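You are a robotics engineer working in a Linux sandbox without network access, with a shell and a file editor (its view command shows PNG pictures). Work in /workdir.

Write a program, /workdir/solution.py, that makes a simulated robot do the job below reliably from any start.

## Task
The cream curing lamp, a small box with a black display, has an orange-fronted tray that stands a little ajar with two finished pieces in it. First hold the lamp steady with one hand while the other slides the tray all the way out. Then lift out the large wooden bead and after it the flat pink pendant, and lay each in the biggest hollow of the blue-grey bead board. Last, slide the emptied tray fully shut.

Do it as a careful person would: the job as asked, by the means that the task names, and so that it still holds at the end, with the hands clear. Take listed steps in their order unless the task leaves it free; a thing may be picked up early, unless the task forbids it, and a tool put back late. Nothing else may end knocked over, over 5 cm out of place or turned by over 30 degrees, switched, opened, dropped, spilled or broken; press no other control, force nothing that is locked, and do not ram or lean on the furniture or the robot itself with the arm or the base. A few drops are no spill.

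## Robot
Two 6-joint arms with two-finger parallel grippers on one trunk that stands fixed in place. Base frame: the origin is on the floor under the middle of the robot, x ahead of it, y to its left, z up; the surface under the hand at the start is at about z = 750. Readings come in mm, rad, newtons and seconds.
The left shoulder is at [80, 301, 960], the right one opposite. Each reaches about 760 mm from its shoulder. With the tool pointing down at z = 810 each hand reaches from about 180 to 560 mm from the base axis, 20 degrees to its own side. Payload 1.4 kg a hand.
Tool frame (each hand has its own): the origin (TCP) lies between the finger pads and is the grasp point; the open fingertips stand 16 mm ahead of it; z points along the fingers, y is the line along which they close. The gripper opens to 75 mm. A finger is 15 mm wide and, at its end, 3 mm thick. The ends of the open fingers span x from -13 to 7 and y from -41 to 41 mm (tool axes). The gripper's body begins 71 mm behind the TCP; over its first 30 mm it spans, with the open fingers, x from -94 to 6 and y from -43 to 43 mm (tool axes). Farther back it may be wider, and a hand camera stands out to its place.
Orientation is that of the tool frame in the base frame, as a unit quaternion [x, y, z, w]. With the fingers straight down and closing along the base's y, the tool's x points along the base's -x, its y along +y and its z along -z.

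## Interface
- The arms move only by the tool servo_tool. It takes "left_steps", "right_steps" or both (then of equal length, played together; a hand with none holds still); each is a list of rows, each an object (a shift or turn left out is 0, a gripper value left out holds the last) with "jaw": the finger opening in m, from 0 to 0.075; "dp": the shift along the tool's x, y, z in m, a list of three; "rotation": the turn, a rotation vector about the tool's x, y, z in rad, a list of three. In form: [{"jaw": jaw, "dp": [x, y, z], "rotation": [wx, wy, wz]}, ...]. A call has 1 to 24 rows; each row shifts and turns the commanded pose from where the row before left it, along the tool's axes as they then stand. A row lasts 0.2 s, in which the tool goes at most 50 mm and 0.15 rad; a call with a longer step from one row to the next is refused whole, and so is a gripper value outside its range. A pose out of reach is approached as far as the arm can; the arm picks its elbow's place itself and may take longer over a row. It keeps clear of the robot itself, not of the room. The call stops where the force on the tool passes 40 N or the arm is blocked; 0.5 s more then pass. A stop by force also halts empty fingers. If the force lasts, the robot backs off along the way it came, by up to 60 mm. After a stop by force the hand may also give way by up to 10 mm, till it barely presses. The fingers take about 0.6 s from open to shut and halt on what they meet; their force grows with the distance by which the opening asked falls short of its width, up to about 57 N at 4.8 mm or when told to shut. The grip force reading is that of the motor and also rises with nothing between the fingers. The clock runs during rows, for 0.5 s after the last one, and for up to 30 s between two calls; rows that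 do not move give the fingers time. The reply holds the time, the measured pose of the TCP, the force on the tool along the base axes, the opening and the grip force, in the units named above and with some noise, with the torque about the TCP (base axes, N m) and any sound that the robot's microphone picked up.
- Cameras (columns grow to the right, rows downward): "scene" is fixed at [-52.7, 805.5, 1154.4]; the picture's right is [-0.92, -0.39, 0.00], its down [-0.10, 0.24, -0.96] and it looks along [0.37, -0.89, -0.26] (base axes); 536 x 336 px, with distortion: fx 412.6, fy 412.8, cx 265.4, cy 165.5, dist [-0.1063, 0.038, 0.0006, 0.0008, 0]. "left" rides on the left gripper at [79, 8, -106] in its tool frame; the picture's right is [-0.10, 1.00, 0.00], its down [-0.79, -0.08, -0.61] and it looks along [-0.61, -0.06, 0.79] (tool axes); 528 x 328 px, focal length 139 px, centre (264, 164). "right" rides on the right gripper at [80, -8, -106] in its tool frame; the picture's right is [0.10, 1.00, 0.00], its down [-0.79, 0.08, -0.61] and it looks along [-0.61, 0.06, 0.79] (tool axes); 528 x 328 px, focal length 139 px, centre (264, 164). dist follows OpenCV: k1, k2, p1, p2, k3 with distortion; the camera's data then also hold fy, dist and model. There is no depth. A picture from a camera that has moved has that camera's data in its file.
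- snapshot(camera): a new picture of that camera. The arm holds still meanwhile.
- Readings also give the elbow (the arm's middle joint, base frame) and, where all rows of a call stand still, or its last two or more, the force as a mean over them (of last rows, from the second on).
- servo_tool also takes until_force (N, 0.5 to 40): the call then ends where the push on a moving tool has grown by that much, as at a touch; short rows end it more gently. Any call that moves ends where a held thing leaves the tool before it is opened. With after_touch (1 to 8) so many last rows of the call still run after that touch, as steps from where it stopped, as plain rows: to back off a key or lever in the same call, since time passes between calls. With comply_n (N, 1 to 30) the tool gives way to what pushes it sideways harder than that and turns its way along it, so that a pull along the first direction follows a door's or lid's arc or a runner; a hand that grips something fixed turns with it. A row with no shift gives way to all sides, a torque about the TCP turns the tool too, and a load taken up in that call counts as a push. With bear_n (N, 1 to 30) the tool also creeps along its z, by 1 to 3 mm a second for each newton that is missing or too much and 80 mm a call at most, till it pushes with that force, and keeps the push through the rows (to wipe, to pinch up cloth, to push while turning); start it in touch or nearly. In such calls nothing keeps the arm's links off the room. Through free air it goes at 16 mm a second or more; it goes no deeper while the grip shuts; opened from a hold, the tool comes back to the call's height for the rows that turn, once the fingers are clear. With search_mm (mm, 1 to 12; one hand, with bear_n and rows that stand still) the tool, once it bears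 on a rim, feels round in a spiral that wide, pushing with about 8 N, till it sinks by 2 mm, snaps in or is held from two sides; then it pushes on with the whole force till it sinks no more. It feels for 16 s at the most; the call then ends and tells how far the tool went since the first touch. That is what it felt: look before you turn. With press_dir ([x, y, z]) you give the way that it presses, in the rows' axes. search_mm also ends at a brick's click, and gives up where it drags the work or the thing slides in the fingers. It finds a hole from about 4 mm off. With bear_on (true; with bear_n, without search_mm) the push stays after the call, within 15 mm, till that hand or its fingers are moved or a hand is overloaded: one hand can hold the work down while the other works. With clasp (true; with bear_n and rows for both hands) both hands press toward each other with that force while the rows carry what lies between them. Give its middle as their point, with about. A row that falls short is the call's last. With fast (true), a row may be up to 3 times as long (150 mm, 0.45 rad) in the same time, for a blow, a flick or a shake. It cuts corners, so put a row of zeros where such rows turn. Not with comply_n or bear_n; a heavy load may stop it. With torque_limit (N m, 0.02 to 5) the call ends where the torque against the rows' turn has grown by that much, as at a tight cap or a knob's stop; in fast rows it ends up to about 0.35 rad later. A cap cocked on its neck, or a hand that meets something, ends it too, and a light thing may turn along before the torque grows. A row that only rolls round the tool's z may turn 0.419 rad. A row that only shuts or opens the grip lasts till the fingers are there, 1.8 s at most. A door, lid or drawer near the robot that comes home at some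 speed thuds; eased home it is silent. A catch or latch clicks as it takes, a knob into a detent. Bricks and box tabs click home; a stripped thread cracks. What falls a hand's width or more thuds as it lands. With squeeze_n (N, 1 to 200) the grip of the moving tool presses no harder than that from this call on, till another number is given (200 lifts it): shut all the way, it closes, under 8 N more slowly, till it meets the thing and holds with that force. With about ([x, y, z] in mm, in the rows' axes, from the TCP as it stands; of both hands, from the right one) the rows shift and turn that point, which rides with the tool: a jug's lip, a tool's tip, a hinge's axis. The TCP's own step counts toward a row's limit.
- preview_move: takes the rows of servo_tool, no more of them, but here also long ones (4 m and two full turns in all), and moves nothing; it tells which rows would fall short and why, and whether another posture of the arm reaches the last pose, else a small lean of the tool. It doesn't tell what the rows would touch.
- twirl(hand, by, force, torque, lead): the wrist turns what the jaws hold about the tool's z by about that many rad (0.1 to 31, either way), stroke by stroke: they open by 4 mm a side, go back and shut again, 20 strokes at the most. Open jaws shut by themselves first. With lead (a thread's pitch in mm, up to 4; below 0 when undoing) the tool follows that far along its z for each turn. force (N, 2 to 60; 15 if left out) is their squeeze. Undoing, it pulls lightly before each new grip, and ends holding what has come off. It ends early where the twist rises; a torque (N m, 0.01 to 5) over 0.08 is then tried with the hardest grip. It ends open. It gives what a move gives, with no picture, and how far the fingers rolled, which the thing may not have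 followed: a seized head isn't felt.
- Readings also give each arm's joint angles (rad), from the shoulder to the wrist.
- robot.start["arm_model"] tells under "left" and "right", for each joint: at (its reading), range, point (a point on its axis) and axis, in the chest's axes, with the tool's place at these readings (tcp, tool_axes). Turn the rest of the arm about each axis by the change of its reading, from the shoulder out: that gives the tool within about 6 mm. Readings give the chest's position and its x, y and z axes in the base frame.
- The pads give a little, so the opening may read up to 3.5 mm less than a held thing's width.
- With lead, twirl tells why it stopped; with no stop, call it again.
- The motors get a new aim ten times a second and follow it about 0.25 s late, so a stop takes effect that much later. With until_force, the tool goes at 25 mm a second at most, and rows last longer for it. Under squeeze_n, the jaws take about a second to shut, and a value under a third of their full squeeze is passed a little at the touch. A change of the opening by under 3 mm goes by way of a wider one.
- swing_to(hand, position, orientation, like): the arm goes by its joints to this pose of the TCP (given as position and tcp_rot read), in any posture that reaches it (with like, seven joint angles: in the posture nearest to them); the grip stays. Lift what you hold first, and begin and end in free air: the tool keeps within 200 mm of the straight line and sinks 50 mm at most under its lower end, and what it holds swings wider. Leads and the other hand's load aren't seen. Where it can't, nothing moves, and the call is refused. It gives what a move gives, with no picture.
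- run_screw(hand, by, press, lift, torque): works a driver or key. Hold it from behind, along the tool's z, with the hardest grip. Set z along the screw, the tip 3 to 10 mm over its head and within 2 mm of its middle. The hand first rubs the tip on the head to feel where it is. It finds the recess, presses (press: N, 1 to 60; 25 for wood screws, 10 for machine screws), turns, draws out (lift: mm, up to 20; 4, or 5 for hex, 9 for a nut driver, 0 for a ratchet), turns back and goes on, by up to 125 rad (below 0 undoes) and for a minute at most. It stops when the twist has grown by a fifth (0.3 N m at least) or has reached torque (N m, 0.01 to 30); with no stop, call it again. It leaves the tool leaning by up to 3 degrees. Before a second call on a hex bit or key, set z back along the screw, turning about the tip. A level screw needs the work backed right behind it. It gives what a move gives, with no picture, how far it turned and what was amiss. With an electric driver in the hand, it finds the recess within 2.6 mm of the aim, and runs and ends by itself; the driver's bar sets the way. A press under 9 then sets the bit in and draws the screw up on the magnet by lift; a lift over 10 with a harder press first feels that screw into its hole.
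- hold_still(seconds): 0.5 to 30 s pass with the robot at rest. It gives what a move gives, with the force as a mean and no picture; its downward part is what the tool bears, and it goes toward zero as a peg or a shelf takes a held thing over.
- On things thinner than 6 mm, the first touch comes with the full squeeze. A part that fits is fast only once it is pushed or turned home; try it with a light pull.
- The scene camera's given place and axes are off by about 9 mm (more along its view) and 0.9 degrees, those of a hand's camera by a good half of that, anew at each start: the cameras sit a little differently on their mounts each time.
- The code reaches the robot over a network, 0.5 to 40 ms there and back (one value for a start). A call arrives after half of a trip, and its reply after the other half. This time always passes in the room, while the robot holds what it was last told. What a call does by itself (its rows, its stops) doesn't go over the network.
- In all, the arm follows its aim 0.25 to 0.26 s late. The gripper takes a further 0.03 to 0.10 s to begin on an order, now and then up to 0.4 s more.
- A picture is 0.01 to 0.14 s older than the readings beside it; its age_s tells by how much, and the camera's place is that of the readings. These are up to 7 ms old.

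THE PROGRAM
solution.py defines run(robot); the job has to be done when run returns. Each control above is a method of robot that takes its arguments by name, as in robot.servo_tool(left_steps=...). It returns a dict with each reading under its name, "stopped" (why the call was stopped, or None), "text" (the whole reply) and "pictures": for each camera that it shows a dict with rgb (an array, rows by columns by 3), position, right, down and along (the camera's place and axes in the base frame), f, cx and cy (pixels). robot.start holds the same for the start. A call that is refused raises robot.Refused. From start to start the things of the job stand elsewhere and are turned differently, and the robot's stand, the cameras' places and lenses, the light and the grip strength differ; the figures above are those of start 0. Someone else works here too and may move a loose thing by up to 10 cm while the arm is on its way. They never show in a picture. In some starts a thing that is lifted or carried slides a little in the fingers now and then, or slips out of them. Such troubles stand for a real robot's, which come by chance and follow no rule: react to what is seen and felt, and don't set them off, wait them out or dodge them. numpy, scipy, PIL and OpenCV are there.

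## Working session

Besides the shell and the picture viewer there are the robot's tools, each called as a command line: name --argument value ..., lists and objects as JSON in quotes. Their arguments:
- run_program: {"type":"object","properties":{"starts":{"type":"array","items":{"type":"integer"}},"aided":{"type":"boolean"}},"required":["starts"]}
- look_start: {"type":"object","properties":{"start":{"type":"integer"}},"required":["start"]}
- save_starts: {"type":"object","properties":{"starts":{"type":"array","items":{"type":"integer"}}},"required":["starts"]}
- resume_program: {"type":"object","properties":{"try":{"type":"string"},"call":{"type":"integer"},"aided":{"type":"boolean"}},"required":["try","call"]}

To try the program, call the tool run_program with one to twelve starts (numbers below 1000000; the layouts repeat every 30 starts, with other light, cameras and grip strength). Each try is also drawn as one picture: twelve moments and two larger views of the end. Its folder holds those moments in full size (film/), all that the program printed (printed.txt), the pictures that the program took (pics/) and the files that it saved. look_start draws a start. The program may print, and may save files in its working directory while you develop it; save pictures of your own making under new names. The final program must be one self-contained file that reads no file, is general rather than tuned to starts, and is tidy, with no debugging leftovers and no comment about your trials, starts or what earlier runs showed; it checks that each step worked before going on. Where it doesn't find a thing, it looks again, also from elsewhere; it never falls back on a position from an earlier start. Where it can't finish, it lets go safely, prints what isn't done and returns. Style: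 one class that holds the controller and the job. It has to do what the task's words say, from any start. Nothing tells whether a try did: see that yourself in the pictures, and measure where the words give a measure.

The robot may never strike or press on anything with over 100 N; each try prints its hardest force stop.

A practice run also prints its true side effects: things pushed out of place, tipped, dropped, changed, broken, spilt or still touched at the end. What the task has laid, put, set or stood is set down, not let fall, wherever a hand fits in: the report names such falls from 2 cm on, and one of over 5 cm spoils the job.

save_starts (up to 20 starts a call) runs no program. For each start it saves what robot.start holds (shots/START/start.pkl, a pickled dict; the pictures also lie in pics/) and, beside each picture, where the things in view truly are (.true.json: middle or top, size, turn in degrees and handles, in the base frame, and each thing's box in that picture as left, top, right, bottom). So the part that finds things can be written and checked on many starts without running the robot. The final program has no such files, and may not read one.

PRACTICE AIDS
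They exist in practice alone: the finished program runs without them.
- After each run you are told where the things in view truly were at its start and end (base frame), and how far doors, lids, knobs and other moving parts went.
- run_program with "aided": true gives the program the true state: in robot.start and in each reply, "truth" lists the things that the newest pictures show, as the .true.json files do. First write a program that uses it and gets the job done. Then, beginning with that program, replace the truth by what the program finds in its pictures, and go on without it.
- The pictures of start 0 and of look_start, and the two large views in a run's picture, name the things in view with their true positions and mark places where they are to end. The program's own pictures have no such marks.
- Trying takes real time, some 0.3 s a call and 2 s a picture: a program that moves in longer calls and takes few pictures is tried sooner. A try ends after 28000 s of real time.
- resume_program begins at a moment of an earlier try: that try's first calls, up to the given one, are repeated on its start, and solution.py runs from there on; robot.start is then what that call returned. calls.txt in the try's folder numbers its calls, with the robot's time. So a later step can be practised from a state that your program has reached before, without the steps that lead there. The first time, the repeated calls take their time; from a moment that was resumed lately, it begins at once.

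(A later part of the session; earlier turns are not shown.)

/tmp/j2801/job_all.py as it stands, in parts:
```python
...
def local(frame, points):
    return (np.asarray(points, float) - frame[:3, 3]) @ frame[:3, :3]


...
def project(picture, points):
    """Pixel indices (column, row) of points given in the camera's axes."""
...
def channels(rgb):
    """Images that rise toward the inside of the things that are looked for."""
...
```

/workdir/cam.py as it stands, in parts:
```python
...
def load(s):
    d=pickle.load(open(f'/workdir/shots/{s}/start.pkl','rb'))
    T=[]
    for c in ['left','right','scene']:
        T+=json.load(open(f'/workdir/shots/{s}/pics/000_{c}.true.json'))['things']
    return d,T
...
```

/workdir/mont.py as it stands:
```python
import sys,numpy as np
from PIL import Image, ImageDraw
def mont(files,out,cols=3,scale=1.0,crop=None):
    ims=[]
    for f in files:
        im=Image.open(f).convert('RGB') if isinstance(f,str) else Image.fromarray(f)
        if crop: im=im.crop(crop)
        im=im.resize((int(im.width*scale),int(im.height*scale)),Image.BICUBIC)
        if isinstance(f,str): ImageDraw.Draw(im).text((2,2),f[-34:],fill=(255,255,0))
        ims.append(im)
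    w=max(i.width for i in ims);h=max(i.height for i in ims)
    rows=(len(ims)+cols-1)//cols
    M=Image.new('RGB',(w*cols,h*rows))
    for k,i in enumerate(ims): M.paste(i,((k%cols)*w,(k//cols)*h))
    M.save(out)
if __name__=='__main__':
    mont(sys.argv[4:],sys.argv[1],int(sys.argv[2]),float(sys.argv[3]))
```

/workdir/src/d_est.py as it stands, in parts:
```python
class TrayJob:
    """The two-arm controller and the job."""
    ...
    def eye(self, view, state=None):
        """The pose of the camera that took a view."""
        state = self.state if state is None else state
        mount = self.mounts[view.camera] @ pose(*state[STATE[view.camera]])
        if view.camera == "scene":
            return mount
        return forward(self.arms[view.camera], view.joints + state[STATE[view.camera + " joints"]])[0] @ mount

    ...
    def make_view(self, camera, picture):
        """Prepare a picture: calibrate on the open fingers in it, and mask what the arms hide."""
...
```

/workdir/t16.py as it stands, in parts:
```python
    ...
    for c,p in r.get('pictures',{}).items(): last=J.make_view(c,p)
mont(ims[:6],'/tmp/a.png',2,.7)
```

run_program --starts '[2,12]' --aided true

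```text
start 2: the program ran to its end; ended at 194 s after 114 calls; force stops 0; side effects: none; picture: runs/011_start2/film.png
truly, at the start (base frame, mm): uv resin lamp middle [336.0, 67.0, 790.0], turned -148.0 degrees; uv lamp tray middle [314.0, 102.0, 768.0], slid to 20.0 (shut 0.0, open 95.0); large wooden bead middle [332.0, 114.0, 771.0], turned -148.0 degrees; near bead board big well top [518.0, -226.0, 754.0], turned -162.0 degrees; resin pendant middle [304.0, 90.0, 766.0], turned -148.0 degrees; uv lamp start key middle [286.0, 71.0, 829.0], slid to -0.0 (shut 0.0, open 2.0); uv resin lamp plug middle [412.0, -35.0, 771.0], turned -79.0 degrees; uv resin lamp cord middle [417.0, -22.0, 775.0]; clear elastic spool middle [405.0, -196.0, 770.0], turned -163.0 degrees; near bead board middle [504.0, -183.0, 757.0], turned -162.0 degrees; metal bangle middle [575.0, 210.0, 753.0], turned -90.0 degrees; resin pendant middle [563.0, 304.0, 752.0], turned -60.0 degrees; white triangle scoop middle [581.0, -114.0, 770.0], turned 44.0 degrees; resin pendant middle [573.0, 339.0, 752.0], turned -85.0 degrees
truly, at the end (base frame, mm): uv resin lamp middle [336.0, 67.0, 790.0], turned -148.0 degrees; uv lamp tray middle [325.0, 85.0, 768.0], slid to -0.0 (shut 0.0, open 95.0); large wooden bead middle [547.0, -213.0, 761.0], turned 175.0 degrees; near bead board big well top [518.0, -222.0, 754.0], turned -162.0 degrees; resin pendant middle [485.0, -234.0, 756.0], turned 124.0 degrees; clear elastic spool middle [406.0, -193.0, 770.0], turned -163.0 degrees; lid middle [555.0, -525.0, 815.0], turned -90.0 degrees; jar of blue pony beads middle [555.0, -525.0, 784.0], turned -90.0 degrees; lid middle [555.0, -600.0, 815.0], turned -90.0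 degrees; hair claw jaw middle [576.0, -376.0, 767.0], turned to -0.0 degrees (shut 0.0, open 38.0); uv lamp start key middle [286.0, 71.0, 829.0], slid to -0.0 (shut 0.0, open 2.0); orange segment hair claw middle [577.0, -373.0, 757.0], turned -90.0 degrees; cotton drawstring pouch middle [585.0, -383.0, 752.0], its own corners [[524.0, -336.0, 756.0], [526.0, -434.0, 756.0], [637.0, -434.0, 750.0], [642.0, -345.0, 752.0]], 100% lying open; jar of lilac round beads middle [555.0, -600.0, 784.0], turned -90.0 degrees; resin pendant middle [573.0, 339.0, 752.0], turned -85.0 degrees; resin pendant middle [563.0, 304.0, 752.0], turned -60.0 degrees
truly, parts that move: uv lamp tray slides from 0 (shut) to 95 (open) mm: 20 at the start, -0 to 95 on the way, -0 at the end; uv lamp start key slides from 0 (shut) to 2 (open) mm: -0 at the start, -0 to -0 on the way, -0 at the end; dial turns from 0 (shut) to 355 (open) degrees: 0 at the start, 0 to 0 on the way, 0 at the end; hair claw jaw turns from 0 (shut) to 38 (open) degrees: -0 at the start, -0 to -0 on the way, -0 at the end; cleaner start key slides from 0 (shut) to 2 (open) mm: -0 at the start, -0 to -0 on the way, -0 at the end
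The job is done.

start 12: the program ran to its end; ended at 261 s after 161 calls; force stops 0; side effects: none; picture: runs/011_start12/film.png
truly, at the start (base frame, mm): uv resin lamp middle [586.0, 96.0, 790.0], turned -151.0 degrees; uv lamp tray middle [566.0, 132.0, 768.0], slid to 20.0 (shut 0.0, open 95.0); large wooden bead middle [585.0, 143.0, 771.0], turned -151.0 degrees; near bead board big well top [573.0, -206.0, 754.0], turned -39.0 degrees; resin pendant middle [555.0, 121.0, 766.0], turned -151.0 degrees; white triangle scoop middle [445.0, -213.0, 770.0], turned 167.0 degrees; uv lamp start key middle [537.0, 103.0, 829.0], slid to -0.0 (shut 0.0, open 2.0); near bead board middle [545.0, -240.0, 757.0], turned -39.0 degrees; hair claw jaw middle [425.0, -390.0, 767.0], turned to -0.0 degrees (shut 0.0, open 38.0); orange segment hair claw middle [427.0, -389.0, 757.0], turned -135.0 degrees; cotton drawstring pouch middle [426.0, -402.0, 752.0], its own corners [[416.0, -325.0, 756.0], [348.0, -396.0, 756.0], [427.0, -475.0, 750.0], [494.0, -415.0, 752.0]], 100% lying open; lid middle [304.0, -481.0, 815.0], turned -135.0 degrees; clear elastic spool middle [609.0, -317.0, 770.0], turned -40.0 degrees; jar of blue pony beads middle [304.0, -481.0, 784.0], turned -135.0 degrees; pouch drawstring middle [407.0, -472.0, 752.0]
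truly, at the end (base frame, mm): uv resin lamp middle [586.0, 96.0, 790.0], turned -151.0 degrees; uv lamp tray middle [530.0, 198.0, 768.0], slid to 95.0 (shut 0.0, open 95.0); large wooden bead middle [550.0, 208.0, 771.0], turned -151.0 degrees; near bead board big well top [573.0, -206.0, 754.0], turned -39.0 degrees; resin pendant middle [520.0, 186.0, 766.0], turned -151.0 degrees; lid middle [304.0, -481.0, 815.0], turned -135.0 degrees; lid middle [251.0, -534.0, 815.0], turned -135.0 degrees; jar of blue pony beads middle [304.0, -481.0, 784.0], turned -135.0 degrees; jar of lilac round beads middle [251.0, -534.0, 784.0], turned -135.0 degrees; teaspoon middle [318.0, -551.0, 757.0], turned -131.0 degrees; hair claw jaw middle [425.0, -390.0, 767.0], turned to -0.0 degrees (shut 0.0, open 38.0); pouch drawstring middle [407.0, -472.0, 752.0]; cotton drawstring pouch middle [426.0, -402.0, 752.0], its own corners [[416.0, -325.0, 756.0], [348.0, -396.0, 756.0], [427.0, -475.0, 750.0], [494.0, -415.0, 752.0]], 100% lying open; orange segment hair claw middle [427.0, -389.0, 757.0], turned -135.0 degrees; kitchen scale middle [184.0, -700.0, 759.0], turned -135.0 degrees; white triangle scoop middle [445.0, -213.0, 770.0], turned 167.0 degrees
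truly, parts that move: uv lamp tray slides from 0 (shut) to 95 (open) mm: 20 at the start, 20 to 95 on the way, 95 at the end; uv lamp start key slides from 0 (shut) to 2 (open) mm: -0 at the start, -0 to -0 on the way, -0 at the end; hair claw jaw turns from 0 (shut) to 38 (open) degrees: -0 at the start, -0 to -0 on the way, -0 at the end; cleaner start key slides from 0 (shut) to 2 (open) mm: -0 at the start, -0 to -0 on the way, -0 at the end
Trouble: the bead is no longer where it was.
Trouble: the bead is no longer where it was.
Trouble: the bead is no longer where it was.
Trouble: the bead is no longer where it was.
Trouble: the bead is no longer where it was.
Trouble: the bead is no longer where it was.
Trouble: the bead is no longer where it was.
Trouble: the bead is no longer where it was.
Trouble: the bead is no longer where it was.
Trouble: the bead is no longer where it was.
Trouble: the bead is no longer where it was.
Trouble: the bead is no longer where it was.
Not done: lay the bead in the big hollow; lay the pendant in the big hollow; shut the tray; see that the bead still lies in the big hollow; see that the pendant still lies in the big hollow.
```

```bash
cd /workdir && cut -c1-210 runs/011_start2/dev.txt; sed -n 14,44p runs/011_start12/dev.txt | cut -c1-210
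```

```text
[0 t0] see scene lamp -- 0.86/43/0.00/d0 trav None 20.0
[1 t0] see right lamp -- 0.46/38/0.93/d0 trav None 20.0
[2 t0] see left lamp OK 0.73/61/0.94/d0 trav 20.3 20.0
[3 t0] see scene board OK 0.72/64/0.48/d0
[4 t0] see right board -- 0.69/44/0.44/d4
[5 t0] see left board -- 0.68/58/0.48/d7
[11 t10] see right board OK 0.85/75/0.53/d6
[15 t16] see right lamp OK 0.22/18/0.65/d10 0.82/71/0.90/d3 trav 21.0 20.0
[20 t30] see left lamp OK 0.84/74/0.92/d4 trav 19.5 20.0
[23 t32] see left lamp OK 0.90/76/0.92/d4 trav 20.1 20.0
[24 t32] plan 0.4 left [ 3.   7.1  3.1  0.  -0.  -0. ] [ 2.4 42.6 94.8] 0.2
[27 t41] see right lamp OK 0.88/77/0.91/d3 trav 20.2 20.0
[30 t44] hold right miss(lamp axes) [-3.2  1.1  0.6] F [-1.1 -0.9  7.1] slant 9.8 w 0.0
[33 t47] see left lamp OK 0.89/65/0.89/d7 trav 20.0 20.0
[36 t49] see left lamp OK 0.89/57/0.87/d9 trav 20.5 20.0
[39 t51] hook left miss(lamp axes) [-0.9  0.7  0.4] F [-0.5  0.2  0.9] slant 3.6 w 40.0
[42 t56] leaned left miss(lamp axes) [ 2.3  1.  -1. ] F [-0.8  4.8 -1.4] slant 5.5 w 40.2
[50 t68] see left lamp OK 0.90/78/0.92/d4 trav 95.4 95.0
[53 t70] see left lamp OK 0.97/84/0.89/d2 trav 95.6 95.0
[54 t70] see left board OK 0.82/36/0.49/d2
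[55 t70] piece left bead tray [ -24.  -118.2   14. ] loop None err [-3.5  0.5 -6.1] 1 ['0.38 -0.10 1.40 0.96 1.05', '0.19 -0.10 0.36 0.78 1.13', '0.22 -0.00 2.92 0.37 0.98']
[56 t70] piece left pendant tray [  14.5 -116.1   14. ] loop 90.0 err [-6.4  2.7 -0.9] 1 ['0.32 -0.05 1.07 0.95 1.04', '0.32 -0.04 2.45 0.22 0.84', '0.21 -0.01 3.08 0.23 0.90']
[57 t70] direct right 0.6 0.3 0.1 0.3
[60 t78] see right lamp OK 0.88/72/0.95/d7 trav 95.8 95.0
[61 t78] piece right bead tray [ -24.4 -118.3   14. ] loop None err [-3.1  3.  -5.5] 1 ['0.37 0.09 0.95 0.95 1.06']
[64 t80] see right lamp OK 0.72/60/0.90/d10 trav 93.8 95.0
[65 t80] piece right bead tray [ -24.3 -117.2   14. ] loop None err [-2.7  1.8 -4.9] 1 ['0.34 0.08 0.92 0.95 1.07']
[73 t86] pick right miss(lamp axes) [-2.6 -0.4 -0.4] F [1.5 0.6 3.6] slant 17.2 w 34.9
[75 t88] gripped right miss(lamp axes) [-3.5  1.  -0.3] F [ 1.4 -0.1  3.4] slant 17.2 w 17.7
[80 t94] see right board OK 0.90/68/0.58/d1
[83 t96] see right board OK 0.75/49/0.54/d4
[86 t99] lay right miss(lamp axes) [-0.6 -0.7 -0.5] F [-0.7  1.1  3.8] slant 17.2 w 17.7
[92 t107] see right lamp -- 0.00/0/0.00/d0 trav None 88.3
[93 t107] see right board OK 0.73/72/0.60/d13
[94 t107] piece right bead big hollow [-31.   42.1   4. ] loop None err [-9.  -2.5 -7.5] 1 ['0.38 -0.10 1.22 0.99 1.05']
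[95 t107] piece right pendant -- []
[99 t114] see left lamp OK 0.95/82/0.89/d1 trav 87.5 88.3
[100 t114] see left board OK 0.85/38/0.50/d1
[101 t114] piece left bead -- ['0.22 -0.02 1.61 0.21 0.96', '0.22 -0.10 0.44 0.61 1.06']
[102 t114] piece left pendant tray [  15.1 -110.    14. ] loop 90.0 err [-7.1  3.7  0.7] 1 ['0.32 -0.05 1.05 0.95 1.04', '0.22 -0.02 2.33 0.19 0.99', '0.19 -0.04 2.68 0.21 0.84']
[103 t114] direct right 1.0 0.3 0.2 0.3
[106 t122] see right lamp OK 0.86/68/0.94/d16 trav 92.8 88.3
[107 t122] piece right pendant tray [  14.6 -112.1   14. ] loop 90.0 err [-7.   5.7  0.3] 1 ['0.28 -0.02 0.96 1.00 1.04']
[110 t124] see right lamp OK 0.76/61/0.84/d4 trav 91.2 88.3
[111 t124] piece right pendant -- []
[117 t130] pick right miss(lamp axes) [-3.6 -1.5 -0.3] F [6.  4.3 5.8] slant 17.2 w 42.8
[119 t132] gripped right miss(lamp axes) [-1.1  1.3  0.9] F [4.9 2.9 4.6] slant 17.2 w 25.6
[124 t139] see right board OK 0.82/72/0.52/d2
[127 t140] see right board OK 0.77/59/0.56/d9
[133 t146] lay right miss(lamp axes) [-2.1  1.   0.3] F [0.6 1.2 4.6] slant 17.2 w 25.6
[139 t153] see right lamp OK 0.77/53/0.91/d4 trav None 91.8
[140 t153] see right board OK 0.77/73/0.53/d8
[141 t153] piece right bead big hollow [-31.4  41.8   4. ] loop None err [-10.5  -2.3  -7.5] 1 ['0.36 -0.10 1.24 0.92 1.05']
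[142 t153] piece right pendant big hollow [31.8 42.3  4. ] loop 20.0 err [-8.8 -0.2 -2.2] 1 ['0.33 -0.10 1.37 0.96 1.03']
[146 t160] see left lamp OK 0.86/75/0.92/d6 trav 92.6 91.8
[147 t160] shut plan 0.3 left [-20.9  37.3  -2.7  -0.1  -0.2   0.    0. ]
[147 t160] shut plan 3.8 right [-43.9  41.6  -2.1   0.1  -0.4   0.3   0. ]
[149 t164] see left lamp OK 0.92/76/0.82/d5 trav None 91.8
[152 t166] front left miss(lamp axes) [-1.7  1.   0.3] F [-0.8 -1.2  1.5] slant 14.9 w 0.0
[155 t173] leaned left miss(lamp axes) [-1.6 -1.7  2.5] F [ 1.2 -4.4  0.5] slant 16.1 w 0.0
[157 t173] see left lamp OK 0.87/73/0.91/d8 trav None -0.0
[162 t178] see left lamp OK 0.91/76/0.93/d2 trav None -0.0
[165 t181] see left lamp OK 0.70/61/0.96/d12 trav 0.9 -0.0
[169 t188] see right lamp -- 0.00/0/0.00/d0 trav None -0.0
[170 t188] see right board OK 0.90/61/0.51/d16
[171 t188] piece right bead big hollow [-32.6  42.2   4. ] loop None err [-9.1 -3.6 -7.8] 1 ['0.40 -0.10 1.33 0.94 1.05']
[172 t188] piece right pendant big hollow [30.5 42.5  4. ] loop 20.0 err [-7.4 -1.3 -2.4] 1 ['0.32 -0.10 1.23 0.97 1.03']
[175 t191] see right lamp -- 0.00/0/0.00/d0 trav None -0.0
[176 t191] see right board OK 0.84/74/0.56/d5
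[177 t191] piece right bead big hollow [-32.3  45.5   4. ] loop None err [-8.3 -7.2 -7.7] 1 ['0.40 -0.10 1.32 0.93 1.05']
[178 t191] piece right pendant big hollow [31.6 45.6  4. ] loop 10.0 err [-7.4 -4.7 -2.4] 1 ['0.31 -0.10 1.43 0.96 1.03']
>>> The job is done.
[33 t46] see left lamp OK 0.91/63/0.68/d10 trav 20.0 20.0
[36 t47] see left lamp OK 0.80/47/0.76/d6 trav 20.3 20.0
[43 t52] hook left miss(lamp axes) [-0.4  1.3  0.3] F [-0.4  0.5  2.2] slant 8.1 w 40.0
[46 t58] leaned left miss(lamp axes) [0.2 2.6 1.9] F [-2.2  4.2 -1.2] slant 5.8 w 40.3
[54 t69] see left lamp OK 0.93/81/0.80/d5 trav 95.8 95.0
[57 t72] see left lamp OK 0.86/55/0.00/d4 trav 94.5 95.0
[58 t72] see left board -- 0.00/0/0.00/d0
[59 t72] piece left bead tray [ -23.8 -116.7   14. ] loop None err [-5.9 14.7 -5.4] 1 ['0.40 -0.03 1.30 0.95 1.05', '0.28 0.06 2.85 0.22 0.97']
[60 t72] piece left pendant tray [  14.  -114.5   14. ] loop 90.0 err [-7.6 15.9 -0.5] 1 ['0.34 -0.01 0.90 0.98 1.05', '0.28 -0.02 2.47 0.19 0.96', '0.27 -0.03 2.37 0.20 0.98']
[63 t75] see left lamp -- 0.90/13/0.00/d2 trav None 95.0
[64 t75] relay left 0.2 0.2 0.1 0.2 [420.   0.   0.]
[66 t78] see left lamp OK 0.89/75/0.88/d11 trav 95.4 95.0
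[67 t78] piece left bead tray [ -23.4 -115.5   14. ] loop None err [-4.9 13.6 -5.3] 1 ['0.38 0.06 1.19 0.95 1.05']
[70 t80] see left lamp OK 0.86/69/0.90/d12 trav 97.0 95.0
[71 t80] piece left bead -- ['0.24 0.13 3.62 0.61 0.72']
>>> Trouble: the bead is no longer where it was.
[76 t86] see left lamp OK 0.89/27/0.00/d8 trav 95.3 95.0
[77 t86] see left board -- 0.00/0/0.00/d0
[78 t86] piece left bead tray [ -23.1 -117.    14. ] loop None err [-6.7 15.8 -5.1] 1 ['0.42 -0.10 1.26 0.98 1.06', '0.30 0.08 2.62 0.23 0.95']
[79 t86] piece left pendant tray [  14.3 -114.8   14. ] loop 90.0 err [-7.9 17.  -0.3] 1 ['0.34 -0.03 0.95 0.98 1.04', '0.30 -0.03 2.30 0.20 0.93', '0.29 -0.02 2.39 0.18 0.99']
[82 t88] see left lamp -- 0.54/6/0.00/d5 trav None 95.0
[83 t88] relay left 0.2 0.2 0.1 0.2 [420.   0.   0.]
[85 t92] see left lamp OK 0.90/75/0.87/d5 trav 95.5 95.0
[86 t92] piece left bead tray [ -23.2 -117.    14. ] loop None err [-6.3 16.1 -5.1] 1 ['0.37 0.05 1.19 0.93 1.05']
[89 t93] see left lamp OK 0.79/64/0.90/d10 trav 96.5 95.0
[90 t93] piece left bead -- ['0.24 0.12 3.13 0.64 0.78', '0.25 0.08 2.47 0.65 0.83']
>>> Trouble: the bead is no longer where it was.
[95 t99] see left lamp OK 0.72/25/0.00/d5 trav 95.0 95.0
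[96 t99] see left board -- 0.00/0/0.00/d0
[97 t99] piece left bead tray [ -23.4 -116.7   14. ] loop None err [-6.7 16.9 -4.8] 1 ['0.42 -0.06 1.28 0.96 1.06', '0.26 0.12 2.64 0.25 0.81', '0.23 0.09 2.67 0.29 0.87']
[98 t99] piece left pendant tray [  14.4 -114.7   14. ] loop 90.0 err [-8.3 18.   0. ] 1 ['0.33 -0.01 0.95 0.98 1.04', '0.22 -0.00 2.38 0.21 0.94', '0.20 -0.02 2.79 0.21 0.94']
```

View /workdir/runs/011_start2/film.png

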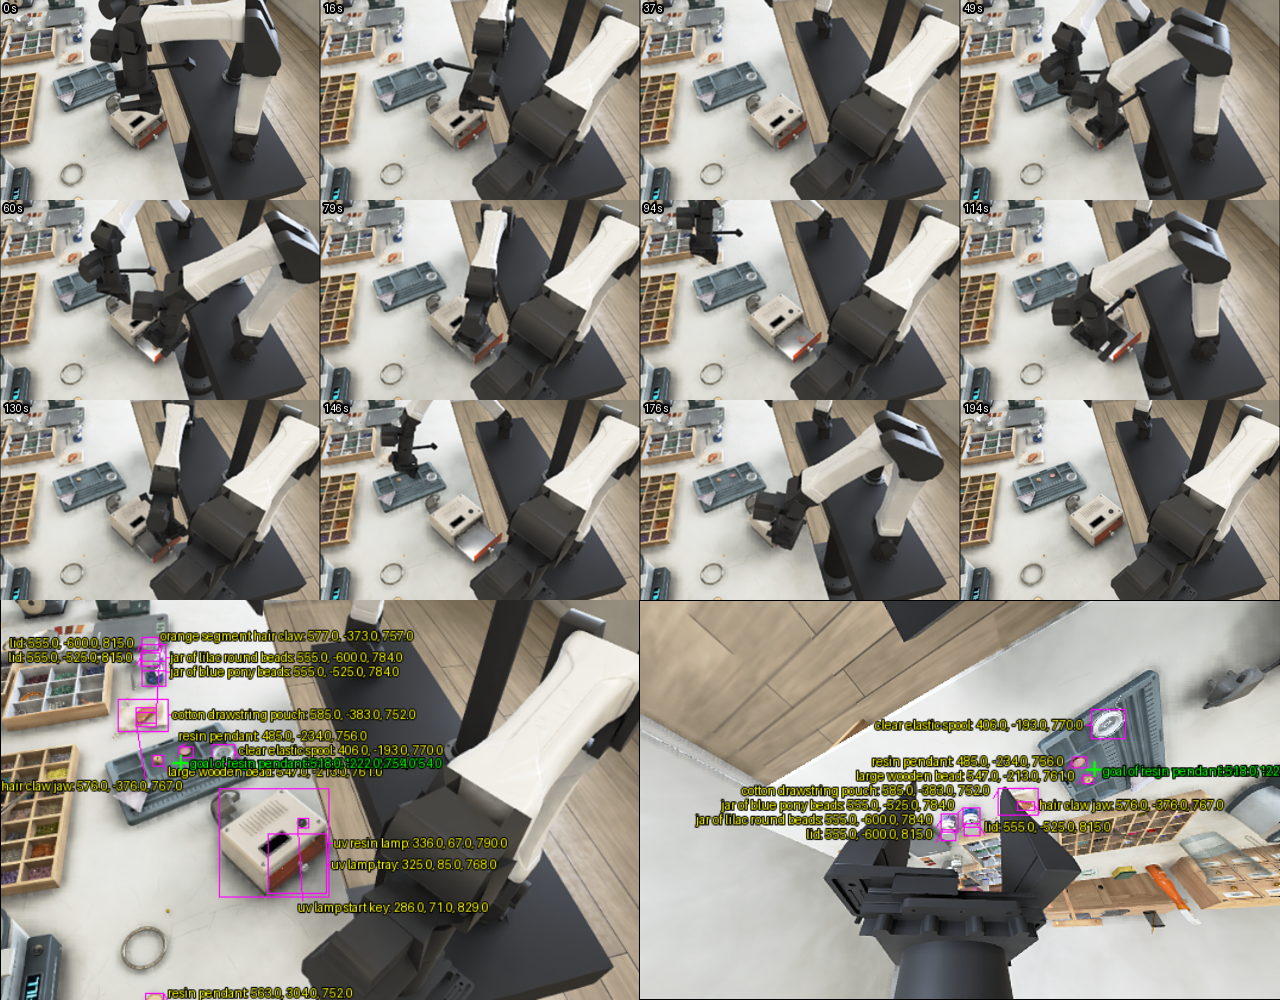

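```bash
cd /workdir && cat >> offline.py <<'E'
def entries(run):
    """yield J,i,kind,args,reply,last view with the logged filter state"""
    log=pickle.load(open(f'/workdir/runs/{run}/log.pkl','rb'))
    J=TrayJob(SimpleNamespace(start=log[0][2])); last=None; J.truth=[]
    for i,(n,k,r) in enumerate(log):
        if n in('state','note','piece'):
            J.state=r['state'].copy(); J.travel=r['travel']; J.covariance=r['cov'].copy(); J.found=set(r['found'])
        else:
            J.readings.update(r)
            for c,p in r.get('pictures',{}).items():
                st=J.state.copy(),J.covariance.copy(); last=J.make_view(c,p); J.state,J.covariance=st; J.truth=r.get('truth',[])
        yield J,i,n,k,r,last
E
cat > t17.py <<'E'
from offline import *
ims=[]
for run,idx in [(a.split(':')[0],[int(x) for x in a.split(':')[1].split(',')]) for a in sys.argv[1:]]:
    for J,i,n,k,r,v in entries(run):
        if i in idx:
            c=project(v.picture,local(J.eye(v),k['near'])); x,y=int(np.clip(c[0]-66,0,396)),int(np.clip(c[1]-50,0,228))
            a=v.picture['rgb'].copy(); a[v.free<.5]//=2
            b=np.repeat(np.clip((v.channels[k['name']]+.1)*420,0,255).astype(np.uint8)[...,None],3,2)
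            ims+=[a[y:y+100,x:x+132].copy(),b[y:y+100,x:x+132].copy()]
        if i>max(idx): break
mont(ims,'/tmp/a.png',4,3)
E
OMP_NUM_THREADS=1 python3 t17.py 011_start12:59,67,71,90 011_start2:65,111
```

```text
Traceback (most recent call last):
  File "/workdir/t17.py", line 6, in <module>
    c=project(v.picture,local(J.eye(v),k['near'])); x,y=int(np.clip(c[0]-66,0,396)),int(np.clip(c[1]-50,0,228))
                                       ~^^^^^^^^
KeyError: 'near'
```

View /tmp/a.png

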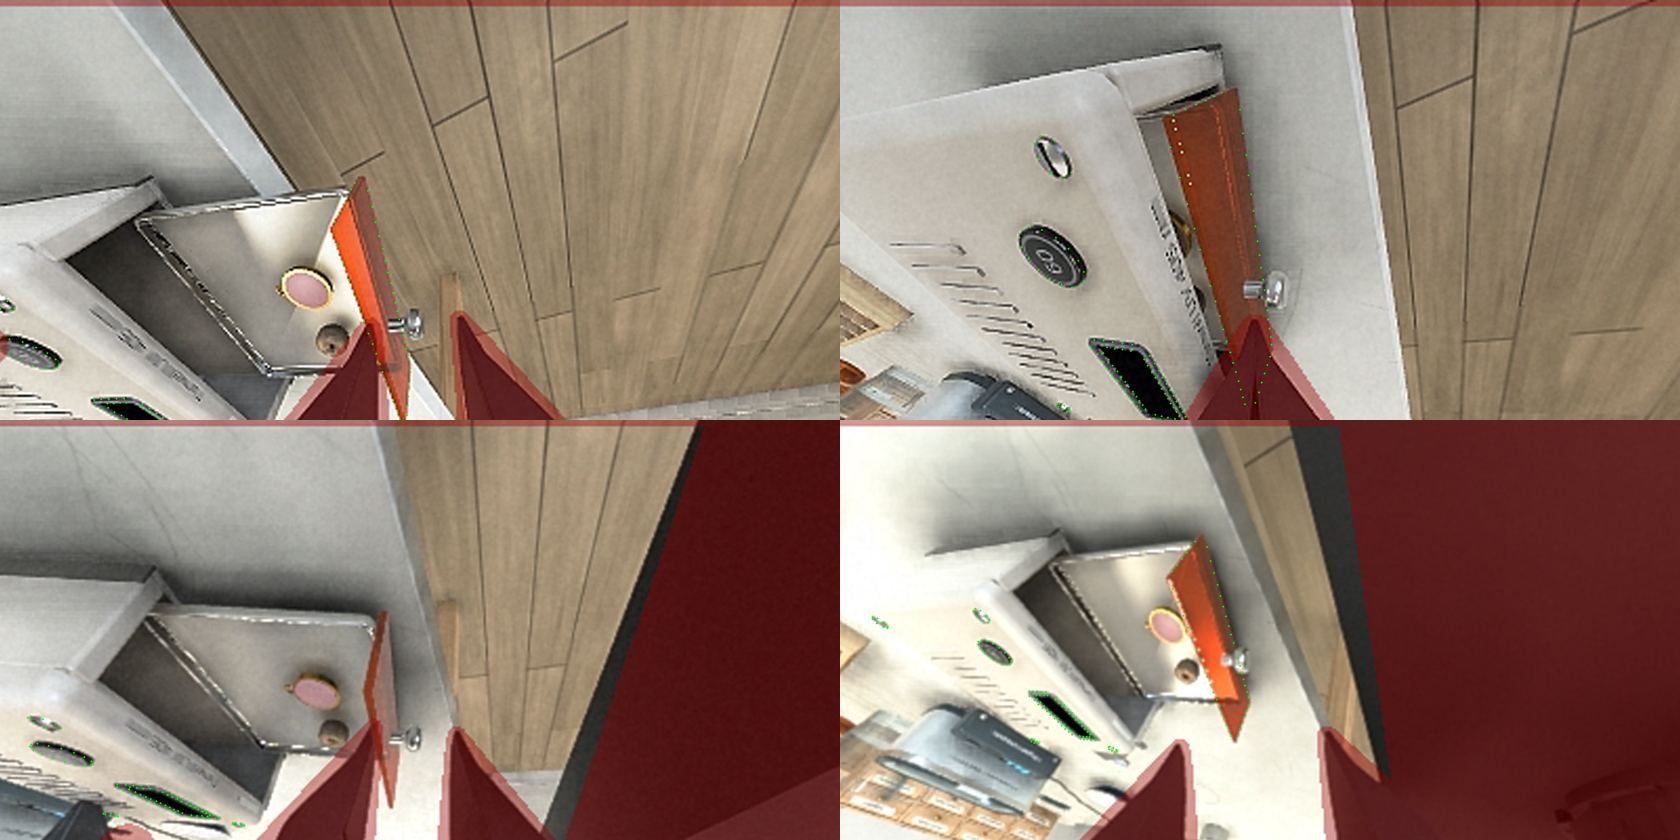

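```bash
cd /workdir && sed -i 's/if i in idx:/if i-1 in idx:/; s/if i>max(idx): break/if i>max(idx)+1: break/' t17.py && rm /tmp/a.png && OMP_NUM_THREADS=1 python3 t17.py 011_start12:59,67,71,90 011_start2:65,111
```

```text
(no output)
```

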